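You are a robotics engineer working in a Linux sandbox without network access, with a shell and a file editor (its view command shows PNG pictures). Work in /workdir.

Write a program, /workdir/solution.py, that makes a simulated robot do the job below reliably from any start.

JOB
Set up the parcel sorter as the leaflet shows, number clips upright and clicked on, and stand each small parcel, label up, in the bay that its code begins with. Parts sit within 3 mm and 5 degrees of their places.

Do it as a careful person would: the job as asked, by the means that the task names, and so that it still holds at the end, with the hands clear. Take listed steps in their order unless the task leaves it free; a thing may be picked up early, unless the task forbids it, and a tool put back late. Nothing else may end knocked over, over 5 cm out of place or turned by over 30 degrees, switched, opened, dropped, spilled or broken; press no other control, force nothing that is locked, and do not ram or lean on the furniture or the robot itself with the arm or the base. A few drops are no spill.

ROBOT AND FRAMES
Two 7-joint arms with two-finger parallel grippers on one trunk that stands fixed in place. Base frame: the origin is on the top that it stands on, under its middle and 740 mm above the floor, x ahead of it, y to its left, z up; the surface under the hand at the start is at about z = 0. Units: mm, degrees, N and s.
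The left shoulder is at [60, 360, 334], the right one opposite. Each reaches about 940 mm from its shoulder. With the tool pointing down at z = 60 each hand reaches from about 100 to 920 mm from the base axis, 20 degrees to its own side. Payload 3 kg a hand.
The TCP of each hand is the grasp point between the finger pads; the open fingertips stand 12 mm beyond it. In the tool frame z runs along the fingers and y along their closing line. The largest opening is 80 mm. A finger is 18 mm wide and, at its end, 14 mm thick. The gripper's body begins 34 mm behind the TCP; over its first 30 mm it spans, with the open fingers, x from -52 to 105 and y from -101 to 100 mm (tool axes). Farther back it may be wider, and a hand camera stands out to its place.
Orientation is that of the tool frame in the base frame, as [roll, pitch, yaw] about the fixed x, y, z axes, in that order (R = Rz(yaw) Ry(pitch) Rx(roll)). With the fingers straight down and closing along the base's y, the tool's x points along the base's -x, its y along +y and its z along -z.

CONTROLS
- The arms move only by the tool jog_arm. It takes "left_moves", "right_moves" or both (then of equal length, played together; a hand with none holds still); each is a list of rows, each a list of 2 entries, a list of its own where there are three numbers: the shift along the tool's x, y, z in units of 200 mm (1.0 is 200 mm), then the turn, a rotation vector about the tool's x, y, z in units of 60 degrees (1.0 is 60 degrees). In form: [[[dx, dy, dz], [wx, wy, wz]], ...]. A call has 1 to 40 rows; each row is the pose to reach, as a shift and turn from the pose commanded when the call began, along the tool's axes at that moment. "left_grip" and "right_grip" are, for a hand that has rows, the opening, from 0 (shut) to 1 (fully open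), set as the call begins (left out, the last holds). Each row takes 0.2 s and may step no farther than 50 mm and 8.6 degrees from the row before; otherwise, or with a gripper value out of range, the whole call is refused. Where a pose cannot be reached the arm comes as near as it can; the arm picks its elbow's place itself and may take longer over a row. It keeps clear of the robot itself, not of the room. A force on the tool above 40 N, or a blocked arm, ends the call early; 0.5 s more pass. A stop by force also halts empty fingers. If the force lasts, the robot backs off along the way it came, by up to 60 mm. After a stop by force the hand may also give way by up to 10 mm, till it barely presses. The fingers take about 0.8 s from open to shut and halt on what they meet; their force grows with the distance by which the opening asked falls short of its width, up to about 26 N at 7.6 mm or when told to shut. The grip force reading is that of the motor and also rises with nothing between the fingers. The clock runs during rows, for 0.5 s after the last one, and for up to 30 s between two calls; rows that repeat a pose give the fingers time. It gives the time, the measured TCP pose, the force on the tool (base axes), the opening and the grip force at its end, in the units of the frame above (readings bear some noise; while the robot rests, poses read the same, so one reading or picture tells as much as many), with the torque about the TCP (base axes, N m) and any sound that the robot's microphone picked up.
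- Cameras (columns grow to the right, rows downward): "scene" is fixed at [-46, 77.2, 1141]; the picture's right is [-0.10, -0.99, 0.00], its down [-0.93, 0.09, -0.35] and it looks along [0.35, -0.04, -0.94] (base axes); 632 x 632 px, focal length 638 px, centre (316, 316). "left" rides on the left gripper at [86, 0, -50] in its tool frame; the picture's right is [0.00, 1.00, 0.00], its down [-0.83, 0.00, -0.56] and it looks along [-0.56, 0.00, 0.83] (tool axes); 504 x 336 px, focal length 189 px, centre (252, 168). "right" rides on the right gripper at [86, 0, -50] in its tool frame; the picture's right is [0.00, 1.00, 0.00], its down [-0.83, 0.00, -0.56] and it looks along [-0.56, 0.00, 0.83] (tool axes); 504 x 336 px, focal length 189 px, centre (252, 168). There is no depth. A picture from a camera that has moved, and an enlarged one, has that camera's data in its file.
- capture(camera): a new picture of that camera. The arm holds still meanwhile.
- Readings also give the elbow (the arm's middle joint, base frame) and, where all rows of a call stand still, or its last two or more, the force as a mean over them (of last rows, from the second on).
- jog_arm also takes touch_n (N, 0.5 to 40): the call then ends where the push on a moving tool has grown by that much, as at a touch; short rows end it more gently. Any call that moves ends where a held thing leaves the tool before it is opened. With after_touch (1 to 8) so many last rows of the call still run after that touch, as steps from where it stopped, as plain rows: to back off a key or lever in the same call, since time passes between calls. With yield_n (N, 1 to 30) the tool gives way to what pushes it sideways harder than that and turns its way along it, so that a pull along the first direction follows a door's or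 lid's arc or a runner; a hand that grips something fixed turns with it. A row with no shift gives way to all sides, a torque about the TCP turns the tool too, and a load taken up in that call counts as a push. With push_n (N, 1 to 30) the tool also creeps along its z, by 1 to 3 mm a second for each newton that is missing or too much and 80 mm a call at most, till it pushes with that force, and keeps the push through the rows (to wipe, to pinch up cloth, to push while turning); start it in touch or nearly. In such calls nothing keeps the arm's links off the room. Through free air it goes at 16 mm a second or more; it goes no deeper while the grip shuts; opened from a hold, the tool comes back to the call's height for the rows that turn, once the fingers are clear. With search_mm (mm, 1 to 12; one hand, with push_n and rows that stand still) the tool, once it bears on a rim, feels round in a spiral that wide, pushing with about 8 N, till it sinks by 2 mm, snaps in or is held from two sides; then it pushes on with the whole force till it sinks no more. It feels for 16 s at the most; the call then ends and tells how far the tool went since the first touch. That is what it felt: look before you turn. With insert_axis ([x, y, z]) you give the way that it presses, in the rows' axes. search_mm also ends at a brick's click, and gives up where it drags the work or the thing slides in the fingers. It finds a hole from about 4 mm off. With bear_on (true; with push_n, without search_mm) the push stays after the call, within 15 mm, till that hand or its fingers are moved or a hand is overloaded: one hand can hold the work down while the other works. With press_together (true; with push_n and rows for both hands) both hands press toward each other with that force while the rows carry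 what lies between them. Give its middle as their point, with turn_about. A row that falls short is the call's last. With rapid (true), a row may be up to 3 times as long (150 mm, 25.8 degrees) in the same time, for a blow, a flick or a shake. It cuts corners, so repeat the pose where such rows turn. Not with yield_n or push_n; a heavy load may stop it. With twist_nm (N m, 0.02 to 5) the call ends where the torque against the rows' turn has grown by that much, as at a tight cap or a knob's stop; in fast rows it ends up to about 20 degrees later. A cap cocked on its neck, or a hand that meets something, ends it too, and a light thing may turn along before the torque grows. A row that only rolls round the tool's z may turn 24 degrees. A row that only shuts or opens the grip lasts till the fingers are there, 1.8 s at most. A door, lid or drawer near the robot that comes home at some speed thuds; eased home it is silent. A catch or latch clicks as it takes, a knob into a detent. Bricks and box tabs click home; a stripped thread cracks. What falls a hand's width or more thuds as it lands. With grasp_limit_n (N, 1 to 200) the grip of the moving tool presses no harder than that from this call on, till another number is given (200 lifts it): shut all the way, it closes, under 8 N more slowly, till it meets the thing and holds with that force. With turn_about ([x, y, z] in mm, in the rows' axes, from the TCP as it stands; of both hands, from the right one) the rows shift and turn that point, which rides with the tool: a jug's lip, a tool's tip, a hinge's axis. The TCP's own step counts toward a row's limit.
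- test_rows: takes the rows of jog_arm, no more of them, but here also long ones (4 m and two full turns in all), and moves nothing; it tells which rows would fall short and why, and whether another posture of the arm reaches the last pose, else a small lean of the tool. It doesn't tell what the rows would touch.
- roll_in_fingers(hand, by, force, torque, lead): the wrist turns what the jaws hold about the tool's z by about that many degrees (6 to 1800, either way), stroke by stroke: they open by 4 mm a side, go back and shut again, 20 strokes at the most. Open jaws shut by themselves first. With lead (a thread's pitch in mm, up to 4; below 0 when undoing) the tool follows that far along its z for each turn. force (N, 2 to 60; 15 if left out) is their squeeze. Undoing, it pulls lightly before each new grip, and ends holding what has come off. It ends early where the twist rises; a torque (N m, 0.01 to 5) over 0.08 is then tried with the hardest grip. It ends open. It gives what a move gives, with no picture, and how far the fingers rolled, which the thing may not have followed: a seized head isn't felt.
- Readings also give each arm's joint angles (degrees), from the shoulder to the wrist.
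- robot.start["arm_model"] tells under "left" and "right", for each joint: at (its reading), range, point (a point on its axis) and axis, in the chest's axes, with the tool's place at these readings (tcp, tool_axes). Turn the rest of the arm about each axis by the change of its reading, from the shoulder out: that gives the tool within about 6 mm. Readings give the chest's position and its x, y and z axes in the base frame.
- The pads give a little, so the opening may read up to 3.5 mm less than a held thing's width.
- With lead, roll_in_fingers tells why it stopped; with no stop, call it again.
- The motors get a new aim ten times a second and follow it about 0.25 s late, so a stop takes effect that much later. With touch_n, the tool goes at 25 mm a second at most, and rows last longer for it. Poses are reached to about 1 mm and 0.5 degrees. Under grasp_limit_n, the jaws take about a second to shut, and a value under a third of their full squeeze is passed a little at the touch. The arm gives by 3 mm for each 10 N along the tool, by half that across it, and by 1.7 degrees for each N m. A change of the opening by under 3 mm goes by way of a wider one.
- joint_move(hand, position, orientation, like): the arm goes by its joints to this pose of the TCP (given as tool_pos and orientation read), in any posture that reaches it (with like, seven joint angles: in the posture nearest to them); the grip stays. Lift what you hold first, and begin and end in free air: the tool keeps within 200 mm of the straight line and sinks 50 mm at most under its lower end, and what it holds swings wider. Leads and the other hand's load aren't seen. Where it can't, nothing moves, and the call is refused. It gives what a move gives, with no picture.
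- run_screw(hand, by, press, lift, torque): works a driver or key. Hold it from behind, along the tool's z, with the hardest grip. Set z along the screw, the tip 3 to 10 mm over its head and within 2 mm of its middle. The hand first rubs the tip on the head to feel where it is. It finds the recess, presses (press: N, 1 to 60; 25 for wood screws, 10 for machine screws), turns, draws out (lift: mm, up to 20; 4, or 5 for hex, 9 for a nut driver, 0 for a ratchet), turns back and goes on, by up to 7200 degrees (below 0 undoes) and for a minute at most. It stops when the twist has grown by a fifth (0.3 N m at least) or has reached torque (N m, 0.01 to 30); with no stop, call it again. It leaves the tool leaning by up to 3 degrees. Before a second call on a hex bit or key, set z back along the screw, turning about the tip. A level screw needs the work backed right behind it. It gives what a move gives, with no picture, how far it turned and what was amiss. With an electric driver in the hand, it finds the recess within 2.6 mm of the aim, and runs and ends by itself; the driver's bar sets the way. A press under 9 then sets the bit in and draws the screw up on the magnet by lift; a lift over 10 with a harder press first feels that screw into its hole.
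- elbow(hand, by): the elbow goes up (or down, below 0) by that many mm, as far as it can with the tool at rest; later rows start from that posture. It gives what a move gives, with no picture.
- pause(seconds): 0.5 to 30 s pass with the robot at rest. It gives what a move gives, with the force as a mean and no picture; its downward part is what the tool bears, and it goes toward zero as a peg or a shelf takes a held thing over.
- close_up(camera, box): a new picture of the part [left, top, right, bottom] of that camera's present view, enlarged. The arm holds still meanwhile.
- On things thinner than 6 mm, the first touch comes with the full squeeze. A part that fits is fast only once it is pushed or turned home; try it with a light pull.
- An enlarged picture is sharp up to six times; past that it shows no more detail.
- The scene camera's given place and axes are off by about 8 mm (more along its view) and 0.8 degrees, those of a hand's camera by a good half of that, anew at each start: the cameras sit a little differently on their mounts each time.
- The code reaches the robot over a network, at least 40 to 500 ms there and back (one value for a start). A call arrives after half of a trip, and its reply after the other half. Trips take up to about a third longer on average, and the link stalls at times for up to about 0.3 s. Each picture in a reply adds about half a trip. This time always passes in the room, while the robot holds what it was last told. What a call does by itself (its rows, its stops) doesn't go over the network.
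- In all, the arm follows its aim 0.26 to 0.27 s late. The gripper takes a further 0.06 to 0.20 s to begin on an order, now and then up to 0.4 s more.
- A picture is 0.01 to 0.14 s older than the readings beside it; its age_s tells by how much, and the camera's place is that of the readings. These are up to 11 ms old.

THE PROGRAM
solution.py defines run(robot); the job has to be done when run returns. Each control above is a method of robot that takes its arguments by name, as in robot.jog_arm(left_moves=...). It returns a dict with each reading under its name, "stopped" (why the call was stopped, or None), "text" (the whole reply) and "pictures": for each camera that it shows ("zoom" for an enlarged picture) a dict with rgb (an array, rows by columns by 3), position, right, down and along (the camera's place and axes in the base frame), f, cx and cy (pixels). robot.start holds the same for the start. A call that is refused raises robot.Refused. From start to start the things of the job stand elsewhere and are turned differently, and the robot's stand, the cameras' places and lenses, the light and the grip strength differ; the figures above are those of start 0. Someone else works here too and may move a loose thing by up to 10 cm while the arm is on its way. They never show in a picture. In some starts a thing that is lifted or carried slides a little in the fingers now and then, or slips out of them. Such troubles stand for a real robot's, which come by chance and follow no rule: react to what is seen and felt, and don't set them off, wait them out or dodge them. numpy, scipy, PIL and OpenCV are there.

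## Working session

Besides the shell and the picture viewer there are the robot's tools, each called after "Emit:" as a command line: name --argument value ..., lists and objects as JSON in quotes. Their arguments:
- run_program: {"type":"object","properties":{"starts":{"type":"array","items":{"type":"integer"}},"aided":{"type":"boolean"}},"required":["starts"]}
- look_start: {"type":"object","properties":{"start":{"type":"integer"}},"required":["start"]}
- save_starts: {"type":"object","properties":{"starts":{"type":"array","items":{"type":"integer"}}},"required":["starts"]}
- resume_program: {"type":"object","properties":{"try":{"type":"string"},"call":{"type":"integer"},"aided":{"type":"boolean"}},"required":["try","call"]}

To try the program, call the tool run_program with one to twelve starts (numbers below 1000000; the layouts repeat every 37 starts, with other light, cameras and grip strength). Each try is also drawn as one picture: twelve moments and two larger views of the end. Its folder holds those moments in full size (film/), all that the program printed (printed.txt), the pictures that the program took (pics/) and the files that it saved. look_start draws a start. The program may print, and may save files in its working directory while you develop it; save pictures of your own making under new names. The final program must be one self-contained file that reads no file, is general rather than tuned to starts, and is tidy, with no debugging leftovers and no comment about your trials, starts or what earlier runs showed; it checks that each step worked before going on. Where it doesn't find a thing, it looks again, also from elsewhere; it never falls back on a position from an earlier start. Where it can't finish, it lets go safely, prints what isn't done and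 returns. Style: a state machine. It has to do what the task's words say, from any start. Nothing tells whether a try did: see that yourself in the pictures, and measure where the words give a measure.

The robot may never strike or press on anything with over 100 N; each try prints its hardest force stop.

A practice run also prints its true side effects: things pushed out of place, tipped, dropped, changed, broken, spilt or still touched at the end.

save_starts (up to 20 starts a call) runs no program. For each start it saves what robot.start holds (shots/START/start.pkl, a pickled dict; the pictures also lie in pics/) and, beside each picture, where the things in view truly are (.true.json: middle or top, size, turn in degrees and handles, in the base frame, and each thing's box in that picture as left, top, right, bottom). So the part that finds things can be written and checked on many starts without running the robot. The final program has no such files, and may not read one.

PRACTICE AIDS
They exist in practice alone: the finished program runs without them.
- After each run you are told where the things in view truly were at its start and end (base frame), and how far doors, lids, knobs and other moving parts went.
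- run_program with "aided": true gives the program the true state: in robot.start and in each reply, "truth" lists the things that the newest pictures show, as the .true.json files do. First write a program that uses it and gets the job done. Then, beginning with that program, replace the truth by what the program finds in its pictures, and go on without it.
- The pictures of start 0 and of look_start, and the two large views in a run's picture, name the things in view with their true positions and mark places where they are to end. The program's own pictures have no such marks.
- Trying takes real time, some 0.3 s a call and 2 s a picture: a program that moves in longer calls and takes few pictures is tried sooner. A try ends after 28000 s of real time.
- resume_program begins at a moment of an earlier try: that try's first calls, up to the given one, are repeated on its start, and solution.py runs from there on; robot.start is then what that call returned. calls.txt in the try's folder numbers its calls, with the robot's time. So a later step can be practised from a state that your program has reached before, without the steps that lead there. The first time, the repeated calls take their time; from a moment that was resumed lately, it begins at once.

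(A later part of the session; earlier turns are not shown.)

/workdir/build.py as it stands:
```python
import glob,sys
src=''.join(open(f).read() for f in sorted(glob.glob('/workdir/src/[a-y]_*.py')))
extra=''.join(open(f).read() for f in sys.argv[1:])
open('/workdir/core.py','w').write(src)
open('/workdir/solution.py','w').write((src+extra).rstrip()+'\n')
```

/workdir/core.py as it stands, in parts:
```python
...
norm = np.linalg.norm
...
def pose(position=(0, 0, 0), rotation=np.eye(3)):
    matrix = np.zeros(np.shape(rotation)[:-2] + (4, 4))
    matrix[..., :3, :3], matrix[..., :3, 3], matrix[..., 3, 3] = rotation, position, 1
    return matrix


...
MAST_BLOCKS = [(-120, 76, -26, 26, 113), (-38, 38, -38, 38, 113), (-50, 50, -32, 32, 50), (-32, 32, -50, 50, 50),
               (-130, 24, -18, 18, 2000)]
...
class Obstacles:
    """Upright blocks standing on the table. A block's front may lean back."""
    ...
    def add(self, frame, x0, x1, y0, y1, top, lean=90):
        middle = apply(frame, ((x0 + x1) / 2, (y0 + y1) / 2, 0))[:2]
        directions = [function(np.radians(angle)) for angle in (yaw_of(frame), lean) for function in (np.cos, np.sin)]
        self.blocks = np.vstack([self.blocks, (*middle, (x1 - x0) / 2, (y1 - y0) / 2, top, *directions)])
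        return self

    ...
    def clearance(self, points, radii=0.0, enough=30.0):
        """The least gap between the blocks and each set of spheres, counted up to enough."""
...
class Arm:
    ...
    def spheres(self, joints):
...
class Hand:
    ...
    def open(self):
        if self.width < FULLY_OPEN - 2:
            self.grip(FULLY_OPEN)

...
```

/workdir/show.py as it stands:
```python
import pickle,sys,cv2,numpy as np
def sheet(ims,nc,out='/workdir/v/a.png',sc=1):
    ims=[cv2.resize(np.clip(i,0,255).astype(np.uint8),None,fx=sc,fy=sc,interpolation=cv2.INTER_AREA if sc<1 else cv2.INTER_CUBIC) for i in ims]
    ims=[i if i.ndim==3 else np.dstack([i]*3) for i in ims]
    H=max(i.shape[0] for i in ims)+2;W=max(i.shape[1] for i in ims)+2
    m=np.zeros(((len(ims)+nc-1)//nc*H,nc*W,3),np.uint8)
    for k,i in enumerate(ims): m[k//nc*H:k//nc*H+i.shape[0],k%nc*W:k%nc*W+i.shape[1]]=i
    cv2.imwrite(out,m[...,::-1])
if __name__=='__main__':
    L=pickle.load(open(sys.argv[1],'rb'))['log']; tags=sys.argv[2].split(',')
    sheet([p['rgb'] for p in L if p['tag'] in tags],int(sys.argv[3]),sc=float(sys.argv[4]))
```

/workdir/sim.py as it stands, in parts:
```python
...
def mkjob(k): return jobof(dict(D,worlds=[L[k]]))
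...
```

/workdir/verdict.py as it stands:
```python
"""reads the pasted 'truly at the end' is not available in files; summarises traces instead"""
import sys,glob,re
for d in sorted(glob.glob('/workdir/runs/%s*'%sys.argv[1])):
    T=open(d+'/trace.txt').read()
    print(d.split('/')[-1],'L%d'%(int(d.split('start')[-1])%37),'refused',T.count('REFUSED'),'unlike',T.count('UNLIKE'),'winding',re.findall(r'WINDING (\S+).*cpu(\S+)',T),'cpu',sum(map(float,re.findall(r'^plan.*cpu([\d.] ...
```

```bash
cd /workdir && python verdict.py 024; for r in 129 141; do grep -n -E "stopped|UNLIKE|blocked" runs/024_start$r/trace.txt | grep -v "as much as was asked" | cut -c1-300; done
```

```text
024_start129 L18 refused 137 unlike 7 winding [('3', '0.1'), ('3', '0.2'), ('3', '3.2')] cpu 98.7
024_start141 L30 refused 114 unlike 7 winding [('3', '0.1'), ('4', '0.5'), ('None', '14.0'), ('3', '0.9'), ('3', '0.1'), ('4', '0.2'), ('5', '7.8'), ('4', '1.1'), ('4', '0.1'), ('3', '0.2'), ('3', '0.2'), ('2', '0.0'), ('2', '0.0'), ('None', '11.6'), ('None', '14.8'), ('3', '0.2'), ('5', '0.8'), ('3', '0.1'), ('3', '0.3'), ('4', '0.8'), ('2', '0.3'), ('3', '1.5'), ('3', '0.1'), ('4', '0.4')] cpu 665.2
024_start142 L31 refused 230 unlike 5 winding [('4', '0.6'), ('2', '0.0'), ('2', '0.0'), ('2', '0.0'), ('2', '0.0'), ('3', '0.8')] cpu 566.1999999999999
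024_start146 L35 refused 328 unlike 6 winding [('4', '0.9'), ('2', '0.0'), ('2', '0.0'), ('3', '0.0'), ('2', '0.0'), ('2', '0.0'), ('2', '0.0'), ('2', '0.0'), ('2', '0.0'), ('3', '0.4'), ('3', '0.6')] cpu 422.7
11:  #10 t22 joint r [ 351.7 -111.3  161.6] w 79.9 F [-0.6 -0.8 -0.5] M [ 0  0 -1]    [ 38  -1  -2 147  15  53  25] UNLIKE [ 48.  -2. -12. 147.  15.  53.  25.]
244:  #202 t367 jog_a l [295.3  26.  108.4] w 0.1 F [-0.7  0.4 -0.4] M [2 0 0]  stopped in row 7 (left hand): the held thing left the tool; the commanded pose is now the measured one  [ 53   4   2 155  -1  21  55]
549:  #427 t763 joint l [453.3 183.3 145.8] w 16.4 F [0.5 0.  0.2] M [-1  1  0]    [ 19   0   5 151  -1  29 -44] UNLIKE [ 34.   1. -10. 151.  -0.  29. -45.]
930:  #720 t1234 joint r [ 467.8 -258.3  200.9] w 16.4 F [ 0.3  0.  -0.7] M [ 2  1 -4]    [  10   -2   26  162   68  -25 -123] UNLIKE [  -6.   -3.   42.  163.   66.  -25. -121.]
932:  #722 t1238 joint r [ 484.5 -106.3  275.7] w 0.0 F [ 0.  -0.7  0.5] M [-1  0  1]  stopped (right hand): the held thing left the tool; the commanded pose is now the measured one  [-21 -10  51 162  -6 -26 -54] UNLIKE [-39. -19.  62. 162. -81. -28.  15.]
961:  #745 t1274 joint r [  32.2 -359.6  674.4] w 79.9 F [0.5 0.3 0.6] M [2 0 2]    [-131  -66   -2  107   -3  140 -134] UNLIKE [ -0. -70.   0. 105.   0. 145.   0.]
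1042:  #818 t1398 jog_a r [ 426.3 -754.6  150.9] w 0.0 F [-0.7 -0.6 -0.3] M [ 0 -5  0]  stopped in row 9 (right hand): the held thing left the tool; the commanded pose is now the measured one  [-40  14  -7 130   3  36  43]
1159:  #895 t1548 jog_a r [ 346.8 -356.5   60.3] w 47.2 F [ 0.8  0.  -0.9] M [ 9  5 -1]  stopped in row 3 (right hand): the force on the tool passed its limit at 40 N (the readings are from after the  [-50   4  54 169  57  14  37]
1161:  #897 t1551 jog_a r [ 347.9 -357.1   58. ] w 47.6 F [ 1.  -1.2  1.3] M [-5  3  2]  stopped in row 3 (right hand): the force on the tool passed its limit at 40 N (the readings are from after the  [-50   6  54 169  57  12  37]
1162:  #898 t1553 jog_a r [ 348.2 -357.6   58.2] w 47.5 F [-0.3 -0.7  2.1] M [ 0 -1  1]  stopped in row 3 (right hand): the force on the tool passed its limit at 40 N (the readings are from after the  [-50   6  54 169  57  12  37]
1163:  #899 t1555 jog_a r [ 348.4 -357.8   58.4] w 47.5 F [ 0.6 -0.3  2.7] M [-4 -3  1]  stopped in row 3 (right hand): the force on the tool passed its limit at 40 N (the readings are from after the  [-50   6  54 169  57  12  37]
1168:  #904 t1562 jog_a r [ 349.3 -358.3   57.2] w 47.5 F [-1.2 -2.3  0.1] M [ 4 -3 -1]  stopped in row 1 (right hand): the force on the tool passed its limit at 40 N (the readings are from after the  [-50   6  53 169  56  12  37]
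1169:  #905 t1563 jog_a r [ 350.1 -359.1   57.8] w 47.7 F [ 0.8 -0.9  2.7] M [-1 -1  4]  stopped in row 3 (right hand): the force on the tool passed its limit at 40 N (the readings are from after the  [-50   6  53 169  56  11  37]
1191:  #922 t1592 joint r [  32.1 -359.9  674.7] w 79.4 F [ 0.8 -0.4 -0.3] M [ 0 -1 -2]    [-132  -66   -2  107   -3  139 -135] UNLIKE [ -0. -70.   0. 105.   0. 145.   0.]
1466:  #1127 t1966 joint r [ 383.  -571.6  315. ] w 0.1 F [-0.3  0.2 -0.9] M [-1 -4  0]  stopped (right hand): the held thing left the tool; the commanded pose is now the measured one thud [-34 -22   2 143  -2  67 -16] UNLIKE [ -7. -13.  -4. 136.   7.  55. -75.]
61:  #53 t82 joint l [ 31.9 359.7 674.2] w 80.1 F [ 0.3 -0.2 -0.4] M [-1  5 -3]    [-70 -69  -2 106  -4 143 -74] UNLIKE [ -0. -70.  -0. 105.  -0. 145.  -0.]
238:  #195 t332 joint l [277.6 360.6 128.6] w 4.4 F [-0.7  0.  -0.7] M [ 2 -2  0]    [  36    0  -56  159 -155  -26  -43] UNLIKE [  -4.   -0.  -16.  159. -154.  -26.  -44.]
535:  #421 t668 jog_a l [184.3 188.5  66.9] w 16.7 F [-1.  -0.1 -0.1] M [ 0  0 -1] {'touch_n': 20} stopped in row 3 (left hand): the arm was blocked (arm near the robot's body); the commanded pose is now the m  [ 101   14  -64  165 -125  -15   74]
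555:  #437 t683 jog_a l [184.3 187.7  63.9] w 16.7 F [-4.2  5.3 -1. ] M [7 2 3] {'touch_n': 20} stopped in row 2 (left hand): the arm was blocked (arm near the robot's body); the commanded pose is now the m  [  99   14  -62  165 -124  -14   72]
575:  #453 t699 jog_a l [184.2 184.8  60.2] w 16.7 F [-5.8  5.4  0.3] M [ 8 10  4] {'touch_n': 20} stopped in row 3 (left hand): the force on the tool passed its limit at 73 N (the readings are from after the   [  94   13  -57  166 -121  -13   68]
586:  #462 t708 jog_a l [184.2 184.1  60.2] w 16.5 F [-3.  -0.3  2.5] M [-1  5  7] {'touch_n': 20} stopped in row 3 (left hand): the force on the tool passed its limit at 54 N (the readings are from after the   [  92   13  -55  166 -120  -13   66]
610:  #480 t724 jog_a l [184.4 180.7  77.9] w 16.6 F [-0.3 -0.8 -1.4] M [-1  3  0] {'touch_n': 3} stopped in row 1 (left hand): the arm was blocked (arm near the robot's body); the commanded pose is now the m  [ 102    9  -66  165 -128  -14   74]
612:  #482 t726 jog_a l [186.8 179.9  75.7] w 16.6 F [-0.2 -0.1 -0.2] M [-2  0  2]  stopped in row 1 (left hand): the arm was blocked (arm near the robot's body); the commanded pose is now the m  [  99    9  -64  166 -126  -14   70]
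624:  #492 t741 joint l [437.2 328.2 102. ] w 16.6 F [0.2 0.1 0.5] M [ 0 -4  0]    [ 18   2 -12 160   1  18  27] UNLIKE [  6.   2.  -1. 160.   0.  18.  27.]
651:  #508 t765 joint l [437.1 327.4 102. ] w 79.7 F [-0.9 -0.1  0.2] M [2 2 1]    [  14    2   -8  160    1   19 -154] UNLIKE [  -3.    2.    8.  160.   -1.   18. -153.]
949:  #702 t1188 joint r [  32.1 -359.4  674.4] w 80.1 F [-0.6  1.2 -0.1] M [-1  1  1]    [-132  -66   -2  107   -3  140 -135] UNLIKE [ -0. -70.   0. 105.   0. 145.   0.]
1217:  #906 t1614 joint r [173.7 -16.9 153.8] w 80.1 F [0.7 0.5 1.1] M [ 1 -4  2]    [ 117    1  -63  152 -125  -17  -14] UNLIKE [ 130.    2.  -77.  152. -125.  -17.  -15.]
1218:  #907 t1615 joint r [  46.2 -173.9  129.1] w 80.1 F [-0.1  0.8  1.1] M [-6  1 -2]    [ 115   -2  -57  167 -143  -27  -30] UNLIKE [ 126.   -3.  -68.  167. -144.  -27.  -28.]
```

```bash
cd /workdir && sed -n 1143,1160p runs/024_start129/trace.txt | cut -c1-200; sed -n 522,536p runs/024_start141/trace.txt | cut -c1-200; cat > t.py <<'E'
from top import *
job=mkjob(18); L,R=job.hands
def rep(h,q):
    S=h.arm.spheres(np.array(q,float)); A,B=S[h.arm.TRUNK],S[h.arm.DISTAL]
    d=norm(A[:,None,:3]-B[None,:,:3],axis=-1)-A[:,None,3]-B[None,:,3]; i,j=np.unravel_index(d.argmin(),d.shape)
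    O=Obstacles()
    for b in MAST_BLOCKS: O.add(pose(),*b)
    print(q,'own',d.min().round(),i,j+17,'mast',O.clearance(S[11:,:3],S[11:,3],200).round(),'low',(S[11:24,2]-S[11:24,3]).round(),'elbow',S[11,:3].round(),'wrist',S[19,:3].round())
rep(R,[-50,6,54,169,57,12,37]); rep(L,[101,14,-64,165,-125,-15,74]); rep(L,[94,13,-57,166,-121,-13,68]); rep(L,[102,9,-66,165,-128,-14,74])
E
python t.py
```

```text
  #884 t1524 jog_a r [ 515.6 -535.3   58.1] w 66.0 F [-0.5  0.2 -0.3] M [ 0  0 -2] {'touch_n': 5}   
  #885 t1526 jog_a r [ 515.8 -535.4   54.8] w 66.0 F [ 0.3 -0.5 -0.1] M [-1  0 -2] {'touch_n': 5}   
  #886 t1528 jog_a r [ 515.7 -535.4   54.9] w 47.2 F [-0.4  0.6 -0.3] M [ 0  0 -3] {'right_grip': 0.0}   
  #887 pic176 close_up
held_pose right P[-1.4  0.  28. ][180.   14.9 180. ] -> P[-1.  -0.2 27.8][ 179.6   14.8 -179.9] cpu0.1
    truth small parcel [521.0, -536.0, 28.0] 169.0 0 err [ 0.8 -0.5 -0.3] TRUE slide [-0.4 -0.5 -0.6] seen [ 0.3  0.  -0.2  0.4  0.1  0.2]
  #888 t1531 jog_a r [ 514.9 -534.3  153.3] w 47.2 F [-0.3  1.3 -0.5] M [-1  1  1]    
take T(parcel 3 right grasp P[ 6.   0.  27.5][180. -15. 180.] cost 7.2 pick 2.0 open 66 put 5.2 open 56 goal P[ 346.7 -349.9   33.3][ -0.   0. -90.]) -> None cpu0.2
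  #889 t1537 joint r [ 346.6 -355.8  153.1] w 47.2 F [ 0.1 -0.3 -0.7] M [ 1  1 -4]    [-44 -32  48 171  56  48  44]
  #890 pic177 close_up
held_pose right P[-1.  -0.2 27.8][ 179.6   14.8 -179.9] -> P[-1.8 -0.2 27.6][ 179.5   14.8 -179.9] cpu0.1
    truth small parcel [346.0, -350.0, 126.0] -90.0 0 err [ 0.5 -0.4  0. ] TRUE slide [-0.1 -0.6 -0.3] seen [-0.7  0.1 -0.3  0.1 -0.1 -0. ]
  #891 t1539 jog_a r [ 346.5 -355.9  153. ] w 47.2 F [ 0.  -0.1 -0.9] M [ 3 -2  0]    
  #892 t1543 jog_a r [ 346.8 -356.1   65.9] w 47.2 F [0.9 0.6 0.4] M [1 0 3] {'touch_n': 3}   
  #893 t1545 jog_a r [ 347.  -355.9   63.5] w 47.2 F [ 1.  -0.6 -0.4] M [0 1 3]    
  #894 t1546 jog_a r [ 346.8 -355.7   61.2] w 47.2 F [-0.5 -0.3 -1.1] M [ 1 -4  1]    
  #895 t1548 jog_a r [ 346.8 -356.5   60.3] w 47.2 F [ 0.8  0.  -0.9] M [ 9  5 -1]  stopped in row 3 (right hand): the force on the tool passed its limit at 40 N (the readings are from after the  [-50
  #896 t1550 jog_a r [ 347.1 -357.3   59.2] w 47.9 F [-0.8  0.4 -1.2] M [ 1 -6 -3]    
take T(clip 4 left grasp P[0.  0.  8.5][180.   0. 180.] cost 7.6 pick 0.8 open 35 put 6.8 open 25 goal P[184.  188.4  52. ][ -0.   -0.  -90.1]) -> None cpu0.2
  #411 t657 joint l [360.9 144.1  96.6] w 16.7 F [-1.3 -0.9 -0.4] M [ 2 -1  0]    [ 66   6 -42 160 -77  -1  68]
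  #412 joint_move REFUSED it found no way there; nothing moved left [ 132.   11.  -88.  161. -150.  -21.  105.] [array([ 66.,   6., -42., 160., -77.,  -1.,  68.]), array([-60., -45.,   0., 135.,   0.,
  #413 t658 joint l [251.3 127.   91.4] w 16.7 F [ 0.1 -0.3  0.3] M [-2  0 -4]    [ 100    8  -66  161 -110  -11   83]
  #414 t660 joint l [183.6 188.4 105.1] w 16.7 F [ 0.2 -0.1  0.5] M [ 3  1 -1]    [ 133   12  -90  162 -146  -22  101]
  #415 pic58 close_up
held_pose left P[-0.8 -0.2  8.4][179.6   0.  179.5] -> P[-0.5  0.3  8.4][179.8  -0.1 179.3] cpu0.1
    truth number clip [184.0, 188.0, 97.0] -90.0 0 err [-0.  -0.1 -0.3] TRUE slide [-0.2  0.4  0.1] seen [ 0.2  0.5 -0.  -0.2  0.1 -0.2]
  #416 t661 jog_a l [183.8 188.3 105.1] w 16.7 F [0.2 0.6 0.1] M [-1 -1  2]    
  #417 t663 jog_a l [184.2 188.5  75.7] w 16.7 F [ 0.6  0.7 -1.1] M [ 0 -3  4] {'touch_n': 3}   
  #418 t664 jog_a l [184.1 188.2  72.9] w 16.7 F [-0.1 -0.7 -0.3] M [ 1  3 -5]    
  #419 t666 jog_a l [184.5 188.8  70.2] w 16.7 F [ 0.  -0.1 -0.3] M [ 0 -2 -1]    
  #420 t667 jog_a l [184.3 188.6  68. ] w 16.7 F [ 0.2 -2.6 -0.4] M [-3  0  2]    
  #421 t668 jog_a l [184.3 188.5  66.9] w 16.7 F [-1.  -0.1 -0.1] M [ 0  0 -1] {'touch_n': 20} stopped in row 3 (left hand): the arm was blocked (arm near the robot's body); the commanded pose is now 
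  #422 t669 jog_a l [184.2 188.2  77. ] w 16.7 F [-0.5  0.2  0.3] M [ 1 -4  0]    
[-50, 6, 54, 169, 57, 12, 37] own 55.0 8 17 mast 200.0 low [583. 593. 509. 431. 337. 353. 216. 227. 222. 232. 183. 136. 145.] elbow [ 167. -437.  638.] wrist [ 293. -339.  274.]
[101, 14, -64, 165, -125, -15, 74] own 53.0 8 17 mast 97.0 low [564. 589. 501. 425. 342. 341. 224. 214. 222. 250. 199. 150. 160.] elbow [ 77. 192. 619.] wrist [271. 214. 274.]
[94, 13, -57, 166, -121, -13, 68] own 51.0 8 17 mast 96.0 low [566. 588. 498. 421. 336. 336. 217. 208. 215. 244. 193. 144. 153.] elbow [ 86. 196. 621.] wrist [265. 218. 267.]
[102, 9, -66, 165, -128, -14, 74] own 53.0 8 20 mast 91.0 low [578. 594. 513. 437. 349. 356. 231. 230. 232. 262. 211. 162. 172.] elbow [ 83. 217. 633.] wrist [273. 213. 284.]
```

```bash
cd /workdir && cat > t.py <<'E'
from top import *
import re
job=mkjob(18); L,R=job.hands
def rep(h,q):
    S=h.arm.spheres(np.array(q,float)); A,B=S[:11],S[14:22]
    d=norm(A[:,None,:3]-B[None,:,:3],axis=-1)-A[:,None,3]-B[None,:,3]
    return d
for h,q in((R,[-50,6,54,169,57,12,37]),(L,[101,14,-64,165,-125,-15,74]),(L,[94,13,-57,166,-121,-13,68]),(L,[102,9,-66,165,-128,-14,74]),(L,[133,12,-90,162,-146,-22,101]),(R,[-44,-32,48,171,56,48,44])):
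    d=rep(h,q); print(q,[(int(d.ravel()[k]),k//8,k%8+14) for k in np.argsort(d.ravel())[:4].tolist()])
Q=[]
for f in glob.glob('runs/02[14]*/trace.txt'):
    for m in re.finditer(r'joint ([lr]) .*M \[[^\]]*\] +\[([^\]]*)\]',open(f).read()): Q.append((m[1],np.array(m[2].split(),float)))
r=sorted((rep(L if h=='l' else R,q).min().round(),h,q.tolist()) for h,q in Q)
for x in r[:60:4]: print(x)
E
python t.py; sed -n 1160,1172p runs/024_start129/trace.txt | cut -c1-130
```

```text
[-50, 6, 54, 169, 57, 12, 37] [(43, 8, 15), (54, 8, 17), (76, 9, 15), (79, 8, 19)]
[101, 14, -64, 165, -125, -15, 74] [(38, 8, 15), (53, 8, 17), (59, 8, 20), (81, 8, 21)]
[94, 13, -57, 166, -121, -13, 68] [(37, 8, 15), (51, 8, 17), (69, 8, 20), (87, 9, 15)]
[102, 9, -66, 165, -128, -14, 74] [(39, 8, 15), (53, 8, 20), (53, 8, 17), (75, 8, 21)]
[133, 12, -90, 162, -146, -22, 101] [(28, 8, 20), (39, 8, 21), (64, 8, 15), (79, 8, 17)]
[-44, -32, 48, 171, 56, 48, 44] [(43, 8, 15), (53, 8, 17), (70, 9, 15), (71, 7, 15)]
(np.float64(9.0), 'r', [-112.0, -37.0, 80.0, 171.0, 63.0, 84.0, -5.0])
(np.float64(15.0), 'r', [-103.0, 8.0, 69.0, 170.0, 127.0, -9.0, -166.0])
(np.float64(21.0), 'r', [-98.0, 8.0, 63.0, 169.0, 124.0, -9.0, -160.0])
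(np.float64(28.0), 'r', [-55.0, -26.0, 74.0, 161.0, -156.0, -30.0, 89.0])
(np.float64(35.0), 'r', [115.0, -2.0, -57.0, 167.0, -143.0, -27.0, -30.0])
(np.float64(43.0), 'r', [-44.0, -32.0, 48.0, 171.0, 56.0, 48.0, 44.0])
(np.float64(47.0), 'r', [-34.0, -15.0, 60.0, 161.0, -85.0, -26.0, 23.0])
(np.float64(51.0), 'l', [98.0, 7.0, -66.0, 161.0, -111.0, -10.0, 80.0])
(np.float64(54.0), 'r', [38.0, -20.0, -55.0, 171.0, -31.0, 40.0, 14.0])
(np.float64(57.0), 'l', [100.0, 9.0, -66.0, 160.0, -114.0, -12.0, -92.0])
(np.float64(66.0), 'r', [-58.0, 10.0, 63.0, 158.0, 104.0, -11.0, -24.0])
(np.float64(74.0), 'r', [81.0, -29.0, 48.0, 171.0, 16.0, 77.0, -19.0])
(np.float64(76.0), 'r', [-10.0, -26.0, 41.0, 170.0, 31.0, 34.0, 91.0])
(np.float64(80.0), 'r', [-62.0, -28.0, 28.0, 171.0, 32.0, 81.0, 9.0])
(np.float64(81.0), 'r', [49.0, 16.0, -72.0, 154.0, -144.0, -26.0, -145.0])
  #896 t1550 jog_a r [ 347.1 -357.3   59.2] w 47.9 F [-0.8  0.4 -1.2] M [ 1 -6 -3]    
  #897 t1551 jog_a r [ 347.9 -357.1   58. ] w 47.6 F [ 1.  -1.2  1.3] M [-5  3  2]  stopped in row 3 (right hand): the force on th
  #898 t1553 jog_a r [ 348.2 -357.6   58.2] w 47.5 F [-0.3 -0.7  2.1] M [ 0 -1  1]  stopped in row 3 (right hand): the force on th
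  #899 t1555 jog_a r [ 348.4 -357.8   58.4] w 47.5 F [ 0.6 -0.3  2.7] M [-4 -3  1]  stopped in row 3 (right hand): the force on th
  #900 t1556 jog_a r [ 348.2 -357.    61.6] w 47.5 F [ 0.1  0.7 -0.2] M [ 0 -2  0]    
  #901 t1558 jog_a r [ 348.8 -357.2   59.4] w 47.5 F [-0.3 -1.2 -0.8] M [-2  0 -1]    
  #902 t1559 jog_a r [ 349.3 -357.7   57.1] w 47.5 F [ 0.3 -0.8 -1.3] M [ 0 -4 -2]    
  #903 t1561 jog_a r [ 349.3 -358.7   56.9] w 47.5 F [ 0.7 -0.9  0.4] M [ 4 -3  0]    
  #904 t1562 jog_a r [ 349.3 -358.3   57.2] w 47.5 F [-1.2 -2.3  0.1] M [ 4 -3 -1]  stopped in row 1 (right hand): the force on th
  #905 t1563 jog_a r [ 350.1 -359.1   57.8] w 47.7 F [ 0.8 -0.9  2.7] M [-1 -1  4]  stopped in row 3 (right hand): the force on th
  #906 t1564 jog_a r [ 349.3 -358.4   63.8] w 47.7 F [-0.5 -0.2 -1.2] M [-1  1 -1]    
  #907 t1566 jog_a r [ 349.5 -358.4   61.2] w 47.7 F [ 0.  -0.8 -1.9] M [-1 -2  1]    
  #908 t1567 jog_a r [ 349.9 -358.6   58.4] w 47.7 F [ 0.3 -0.4 -0.7] M [-4 -1  4]    
```

```bash
cd /workdir && cat > dev_x.py <<'E'


def run(robot):
    r=robot.pause(seconds=0.5); print({k:r[k] for k in r if 'joint' in k or 'elbow' in k})
    for name,box in (('a',[0,200,432,632]),('b',[200,200,632,632])):
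        cv2.imwrite(name+'.png',robot.close_up(camera='scene',box=box)['pictures']['zoom']['rgb'][...,::-1])
E
python build.py dev_x.py
```

```text
(no output)
```

Emit:
resume_program --try "024_start141" --call 421 --aided true

```text
start 141: the program ran to its end; ended at 670 s after 3 calls; force stops 0; side effects: sorter clip3 is still touched; picture: runs/025_start141/film.png
truly, at the start (base frame, mm): short divider middle [246.0, 402.0, 22.0], turned 0.0 degrees; short divider middle [246.0, 364.0, 22.0], turned 0.0 degrees; short divider middle [246.0, 326.0, 22.0], turned 0.0 degrees; short divider middle [246.0, 288.0, 22.0], turned 0.0 degrees; long divider middle [416.0, 55.0, 22.0], turned -90.0 degrees; small parcel middle [5.0, -234.0, 31.0], turned -177.0 degrees; small parcel middle [431.0, -227.0, 36.0], turned 130.0 degrees; small parcel middle [32.0, -133.0, 28.0], turned -3.0 degrees; small parcel middle [433.0, -367.0, 34.0], turned 63.0 degrees; small parcel middle [317.0, -194.0, 29.0], turned 19.0 degrees; small parcel middle [232.0, -380.0, 38.0], turned -67.0 degrees; number clip middle [622.0, 380.0, 10.0], turned 40.0 degrees; number clip middle [135.0, 170.0, 10.0], turned 102.0 degrees; number clip middle [381.0, 283.0, 10.0], turned -173.0 degrees; number clip middle [437.0, 328.0, 10.0], turned 22.0 degrees; number clip middle [392.0, 384.0, 10.0], turned 92.0 degrees
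truly, at the end (base frame, mm): short divider middle [261.0, -102.0, 24.0], turned -180.0 degrees; short divider middle [261.0, 3.0, 24.0], turned 0.0 degrees; short divider middle [261.0, 108.0, 24.0], turned -180.0 degrees; short divider middle [261.0, 213.0, 24.0], turned -180.0 degrees; long divider middle [261.0, 56.0, 24.0], turned -90.0 degrees; small parcel middle [5.0, -234.0, 31.0], turned -177.0 degrees; small parcel middle [431.0, -227.0, 36.0], turned 130.0 degrees; small parcel middle [32.0, -133.0, 28.0], turned -3.0 degrees; small parcel middle [433.0, -367.0, 34.0], turned 63.0 degrees; small parcel middle [317.0, -194.0, 29.0], turned 19.0 degrees; small parcel middle [232.0, -380.0, 38.0], turned -67.0 degrees; number clip middle [338.0, 197.0, 58.0], turned -89.0 degrees; number clip middle [338.0, 83.0, 52.0], turned -90.0 degrees; number clip middle [338.0, -22.0, 52.0], turned -90.0 degrees; number clip middle [184.0, 191.0, 63.0], turned -90.0 degrees; number clip middle [392.0, 384.0, 10.0], turned 92.0 degrees
{'left_joint angles': [105.6, 13.9, -67.7, 164.7, -128.0, -16.3, 77.5], 'left_elbow': [108.2, 233.9, 631.8], 'right_joint angles': [-60.2, -45.1, 0.1, 135.0, 0.2, 90.0, 0.0], 'right_elbow': [-22.3, -213.0, 615.0]}
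```

```bash
cd /workdir && python -c "
from show import *
import glob
sheet([cv2.imread('runs/025_start141/a.png')[...,::-1],cv2.imread('runs/025_start141/film.png')[600:,:640,::-1]],2,sc=1.2)"; grep -m3 "blocked" runs/024_start141/calls.txt; grep -n "" runs/024_start141/calls.txt | sed -n 421p
```

```text
421:421 671.9 s jog_arm
```

View /workdir/v/a.png

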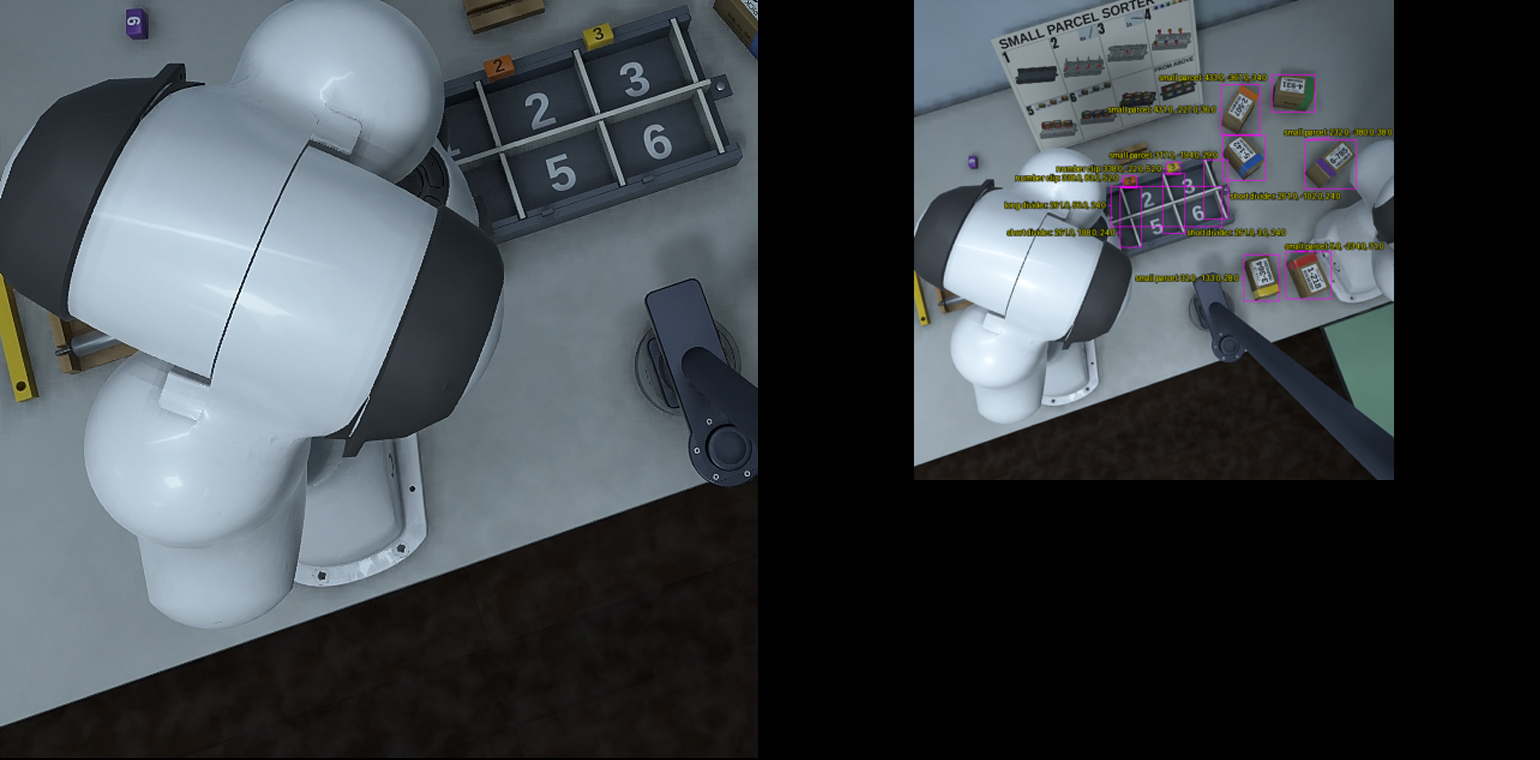

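```bash
cd /workdir && cat > dev_x.py <<'E'


def run(robot):
    np.set_printoptions(precision=1,suppress=True,linewidth=200)
    def jog(dz,hold=2,**k):
        R=Rotation.from_euler('xyz',S['right_orientation'],degrees=True).as_matrix(); row=[list(R.T@(0,0,dz)/200),[0,0,0]]
        if k.pop('test',0): print(robot.test_rows(right_moves=[row])['text'][:400]); return
        r=robot.jog_arm(right_moves=[row]*(1+hold),**k); S.update(r)
        print(dz,np.array(r['right_tool_pos']),np.array(r['right_joint angles']),np.array(r['right_ft_force']),r.get('right_mean force'),(r['stopped'] or '')[:250])
    S=dict(robot.start)
    jog(-3,test=1); jog(-10,test=1); jog(-30,test=1)
    jog(3);jog(10,touch_n=3)
    for k in range(4): jog(-2.5,touch_n=3)
    cv2.imwrite('a.png',robot.close_up(camera='scene',box=[300,150,632,482])['pictures']['zoom']['rgb'][...,::-1])
    for k in range(3): jog(-2.5)
    r=robot.elbow(hand='right',by=20); print(r['text'][:200],r['right_joint angles'])
E
python build.py dev_x.py
```

```text
(no output)
```

Emit:
resume_program --try "024_start129" --call 894 --aided true

```text
start 129: the program ran to its end; ended at 1684 s after 14 calls; force stops 5, the hardest at 45 N; side effects: sorter parcel3 is still touched; picture: runs/026_start129/film.png
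truly, at the start (base frame, mm): short divider middle [296.0, 102.0, 22.0], turned 0.0 degrees; short divider middle [296.0, 64.0, 22.0], turned 0.0 degrees; short divider middle [296.0, 26.0, 22.0], turned 0.0 degrees; short divider middle [296.0, -12.0, 22.0], turned 0.0 degrees; long divider middle [466.0, -245.0, 22.0], turned -90.0 degrees; small parcel middle [426.0, -753.0, 31.0], turned 88.0 degrees; small parcel middle [566.0, -643.0, 36.0], turned 16.0 degrees; small parcel middle [521.0, -537.0, 28.0], turned 169.0 degrees; small parcel middle [196.0, -471.0, 34.0], turned -34.0 degrees; small parcel middle [404.0, -529.0, 29.0], turned 157.0 degrees; small parcel middle [208.0, -598.0, 38.0], turned -102.0 degrees; number clip middle [77.0, 62.0, 10.0], turned -175.0 degrees; number clip middle [445.0, 115.0, 10.0], turned 141.0 degrees; number clip middle [453.0, 182.0, 10.0], turned -69.0 degrees; number clip middle [428.0, -157.0, 10.0], turned 174.0 degrees; number clip middle [430.0, -196.0, 10.0], turned 28.0 degrees
truly, at the end (base frame, mm): short divider middle [295.0, -1.0, 19.0], turned -1.0 degrees; short divider middle [311.0, -87.0, 24.0], turned 0.0 degrees; long divider middle [311.0, -245.0, 24.0], turned -90.0 degrees; small parcel middle [347.0, -352.0, 34.0], turned -90.0 degrees; small parcel middle [521.0, 102.0, 34.0], turned -135.0 degrees; small parcel middle [404.0, -529.0, 29.0], turned 157.0 degrees; small parcel middle [208.0, -598.0, 38.0], turned -102.0 degrees; number clip middle [388.0, -217.0, 52.0], turned -90.0 degrees; number clip middle [388.0, -322.0, 52.0], turned -90.0 degrees; number clip middle [234.0, -112.0, 52.0], turned -90.0 degrees; number clip middle [234.0, -217.0, 52.0], turned -90.0 degrees; number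 clip middle [704.0, 217.0, 9.0], turned 155.0 degrees; steel roller middle [371.0, 220.0, 24.0], turned 0.0 degrees; brake roller middle [313.0, 220.0, 24.0], turned 0.0 degrees; guide bar middle [381.0, 330.0, 8.0], turned 0.0 degrees; steel roller middle [257.0, 220.0, 24.0], turned 0.0 degrees
every row is in reach
every row is in reach
every row is in reach
3 [516.   96.5  73.3] [  47.2   37.8   -3.6  124.3   -7.3  -16.9 -172.3] [0.2 1.8 6.1] [0.14, 1.51, 6.31] 
10 [515.4  95.8  80.2] [  47.1   36.7   -3.6  124.9   -7.6  -16.5 -172.1] [ 0.7  0.5 -0.9] [0.18, -0.05, -1.63] 
-2.5 [515.4  96.   77.6] [  47.1   37.1   -3.7  124.7   -7.6  -16.7 -172.1] [ 1.2 -0.4 -2. ] [-0.04, 0.07, -1.87] 
-2.5 [515.8  96.4  75.5] [  47.2   37.5   -3.7  124.5   -7.6  -16.8 -172. ] [ 0.4 -0.1 -1.7] [-0.11, -0.05, -1.84] 
-2.5 [515.9  96.5  73.4] [  47.3   37.8   -3.8  124.3   -7.6  -16.9 -172. ] [ 0.4  0.2 -1.6] [-0.4, -0.58, -0.4] stopped in row 3 (right hand): the force on the tool changed by as much as was asked; the commanded pose now lies on the row's line, as far along as the tool got
-2.5 [515.9  96.4  73.4] [  47.3   37.8   -3.8  124.3   -7.7  -17.  -171.9] [-0.6 -0.3 -0.8] None stopped in row 2 (right hand): the force on the tool changed by as much as was asked; the commanded pose now lies on the row's line, as far along as the tool got
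-2.5 [516.1  96.6  73.3] [  47.2   37.8   -3.8  124.2   -7.8  -16.7 -171.8] [ 0.5 -0.9  3.4] [-0.09, -0.65, 3.25] 
-2.5 [516.6  97.5  72.9] [  47.3   37.9   -3.8  124.    -7.8  -16.7 -171.8] [ 0.5 -0.4  7.7] [1.2, -0.41, 8.27] 
-2.5 [516.6  97.5  72.9] [  47.3   38.    -3.8  124.    -7.9  -16.8 -171.7] [-0.7 -3.1 12.6] [-0.4, -3.25, 12.85] 
t: 1684.2
left_tool_pos: [213.6, 625.1, 491.4]
left_orientation: [-179.8, 0.0, -119.9]
left_ft_force: [-0.2, 0.2, -0.8]
left_moment: [-0.02, 0.02, -0.03]
left_width: 80.0
left_grip_force: 0.1
left_joi [47.3, 38.0, -3.8, 124.0, -7.9, -16.8, -171.7]
```

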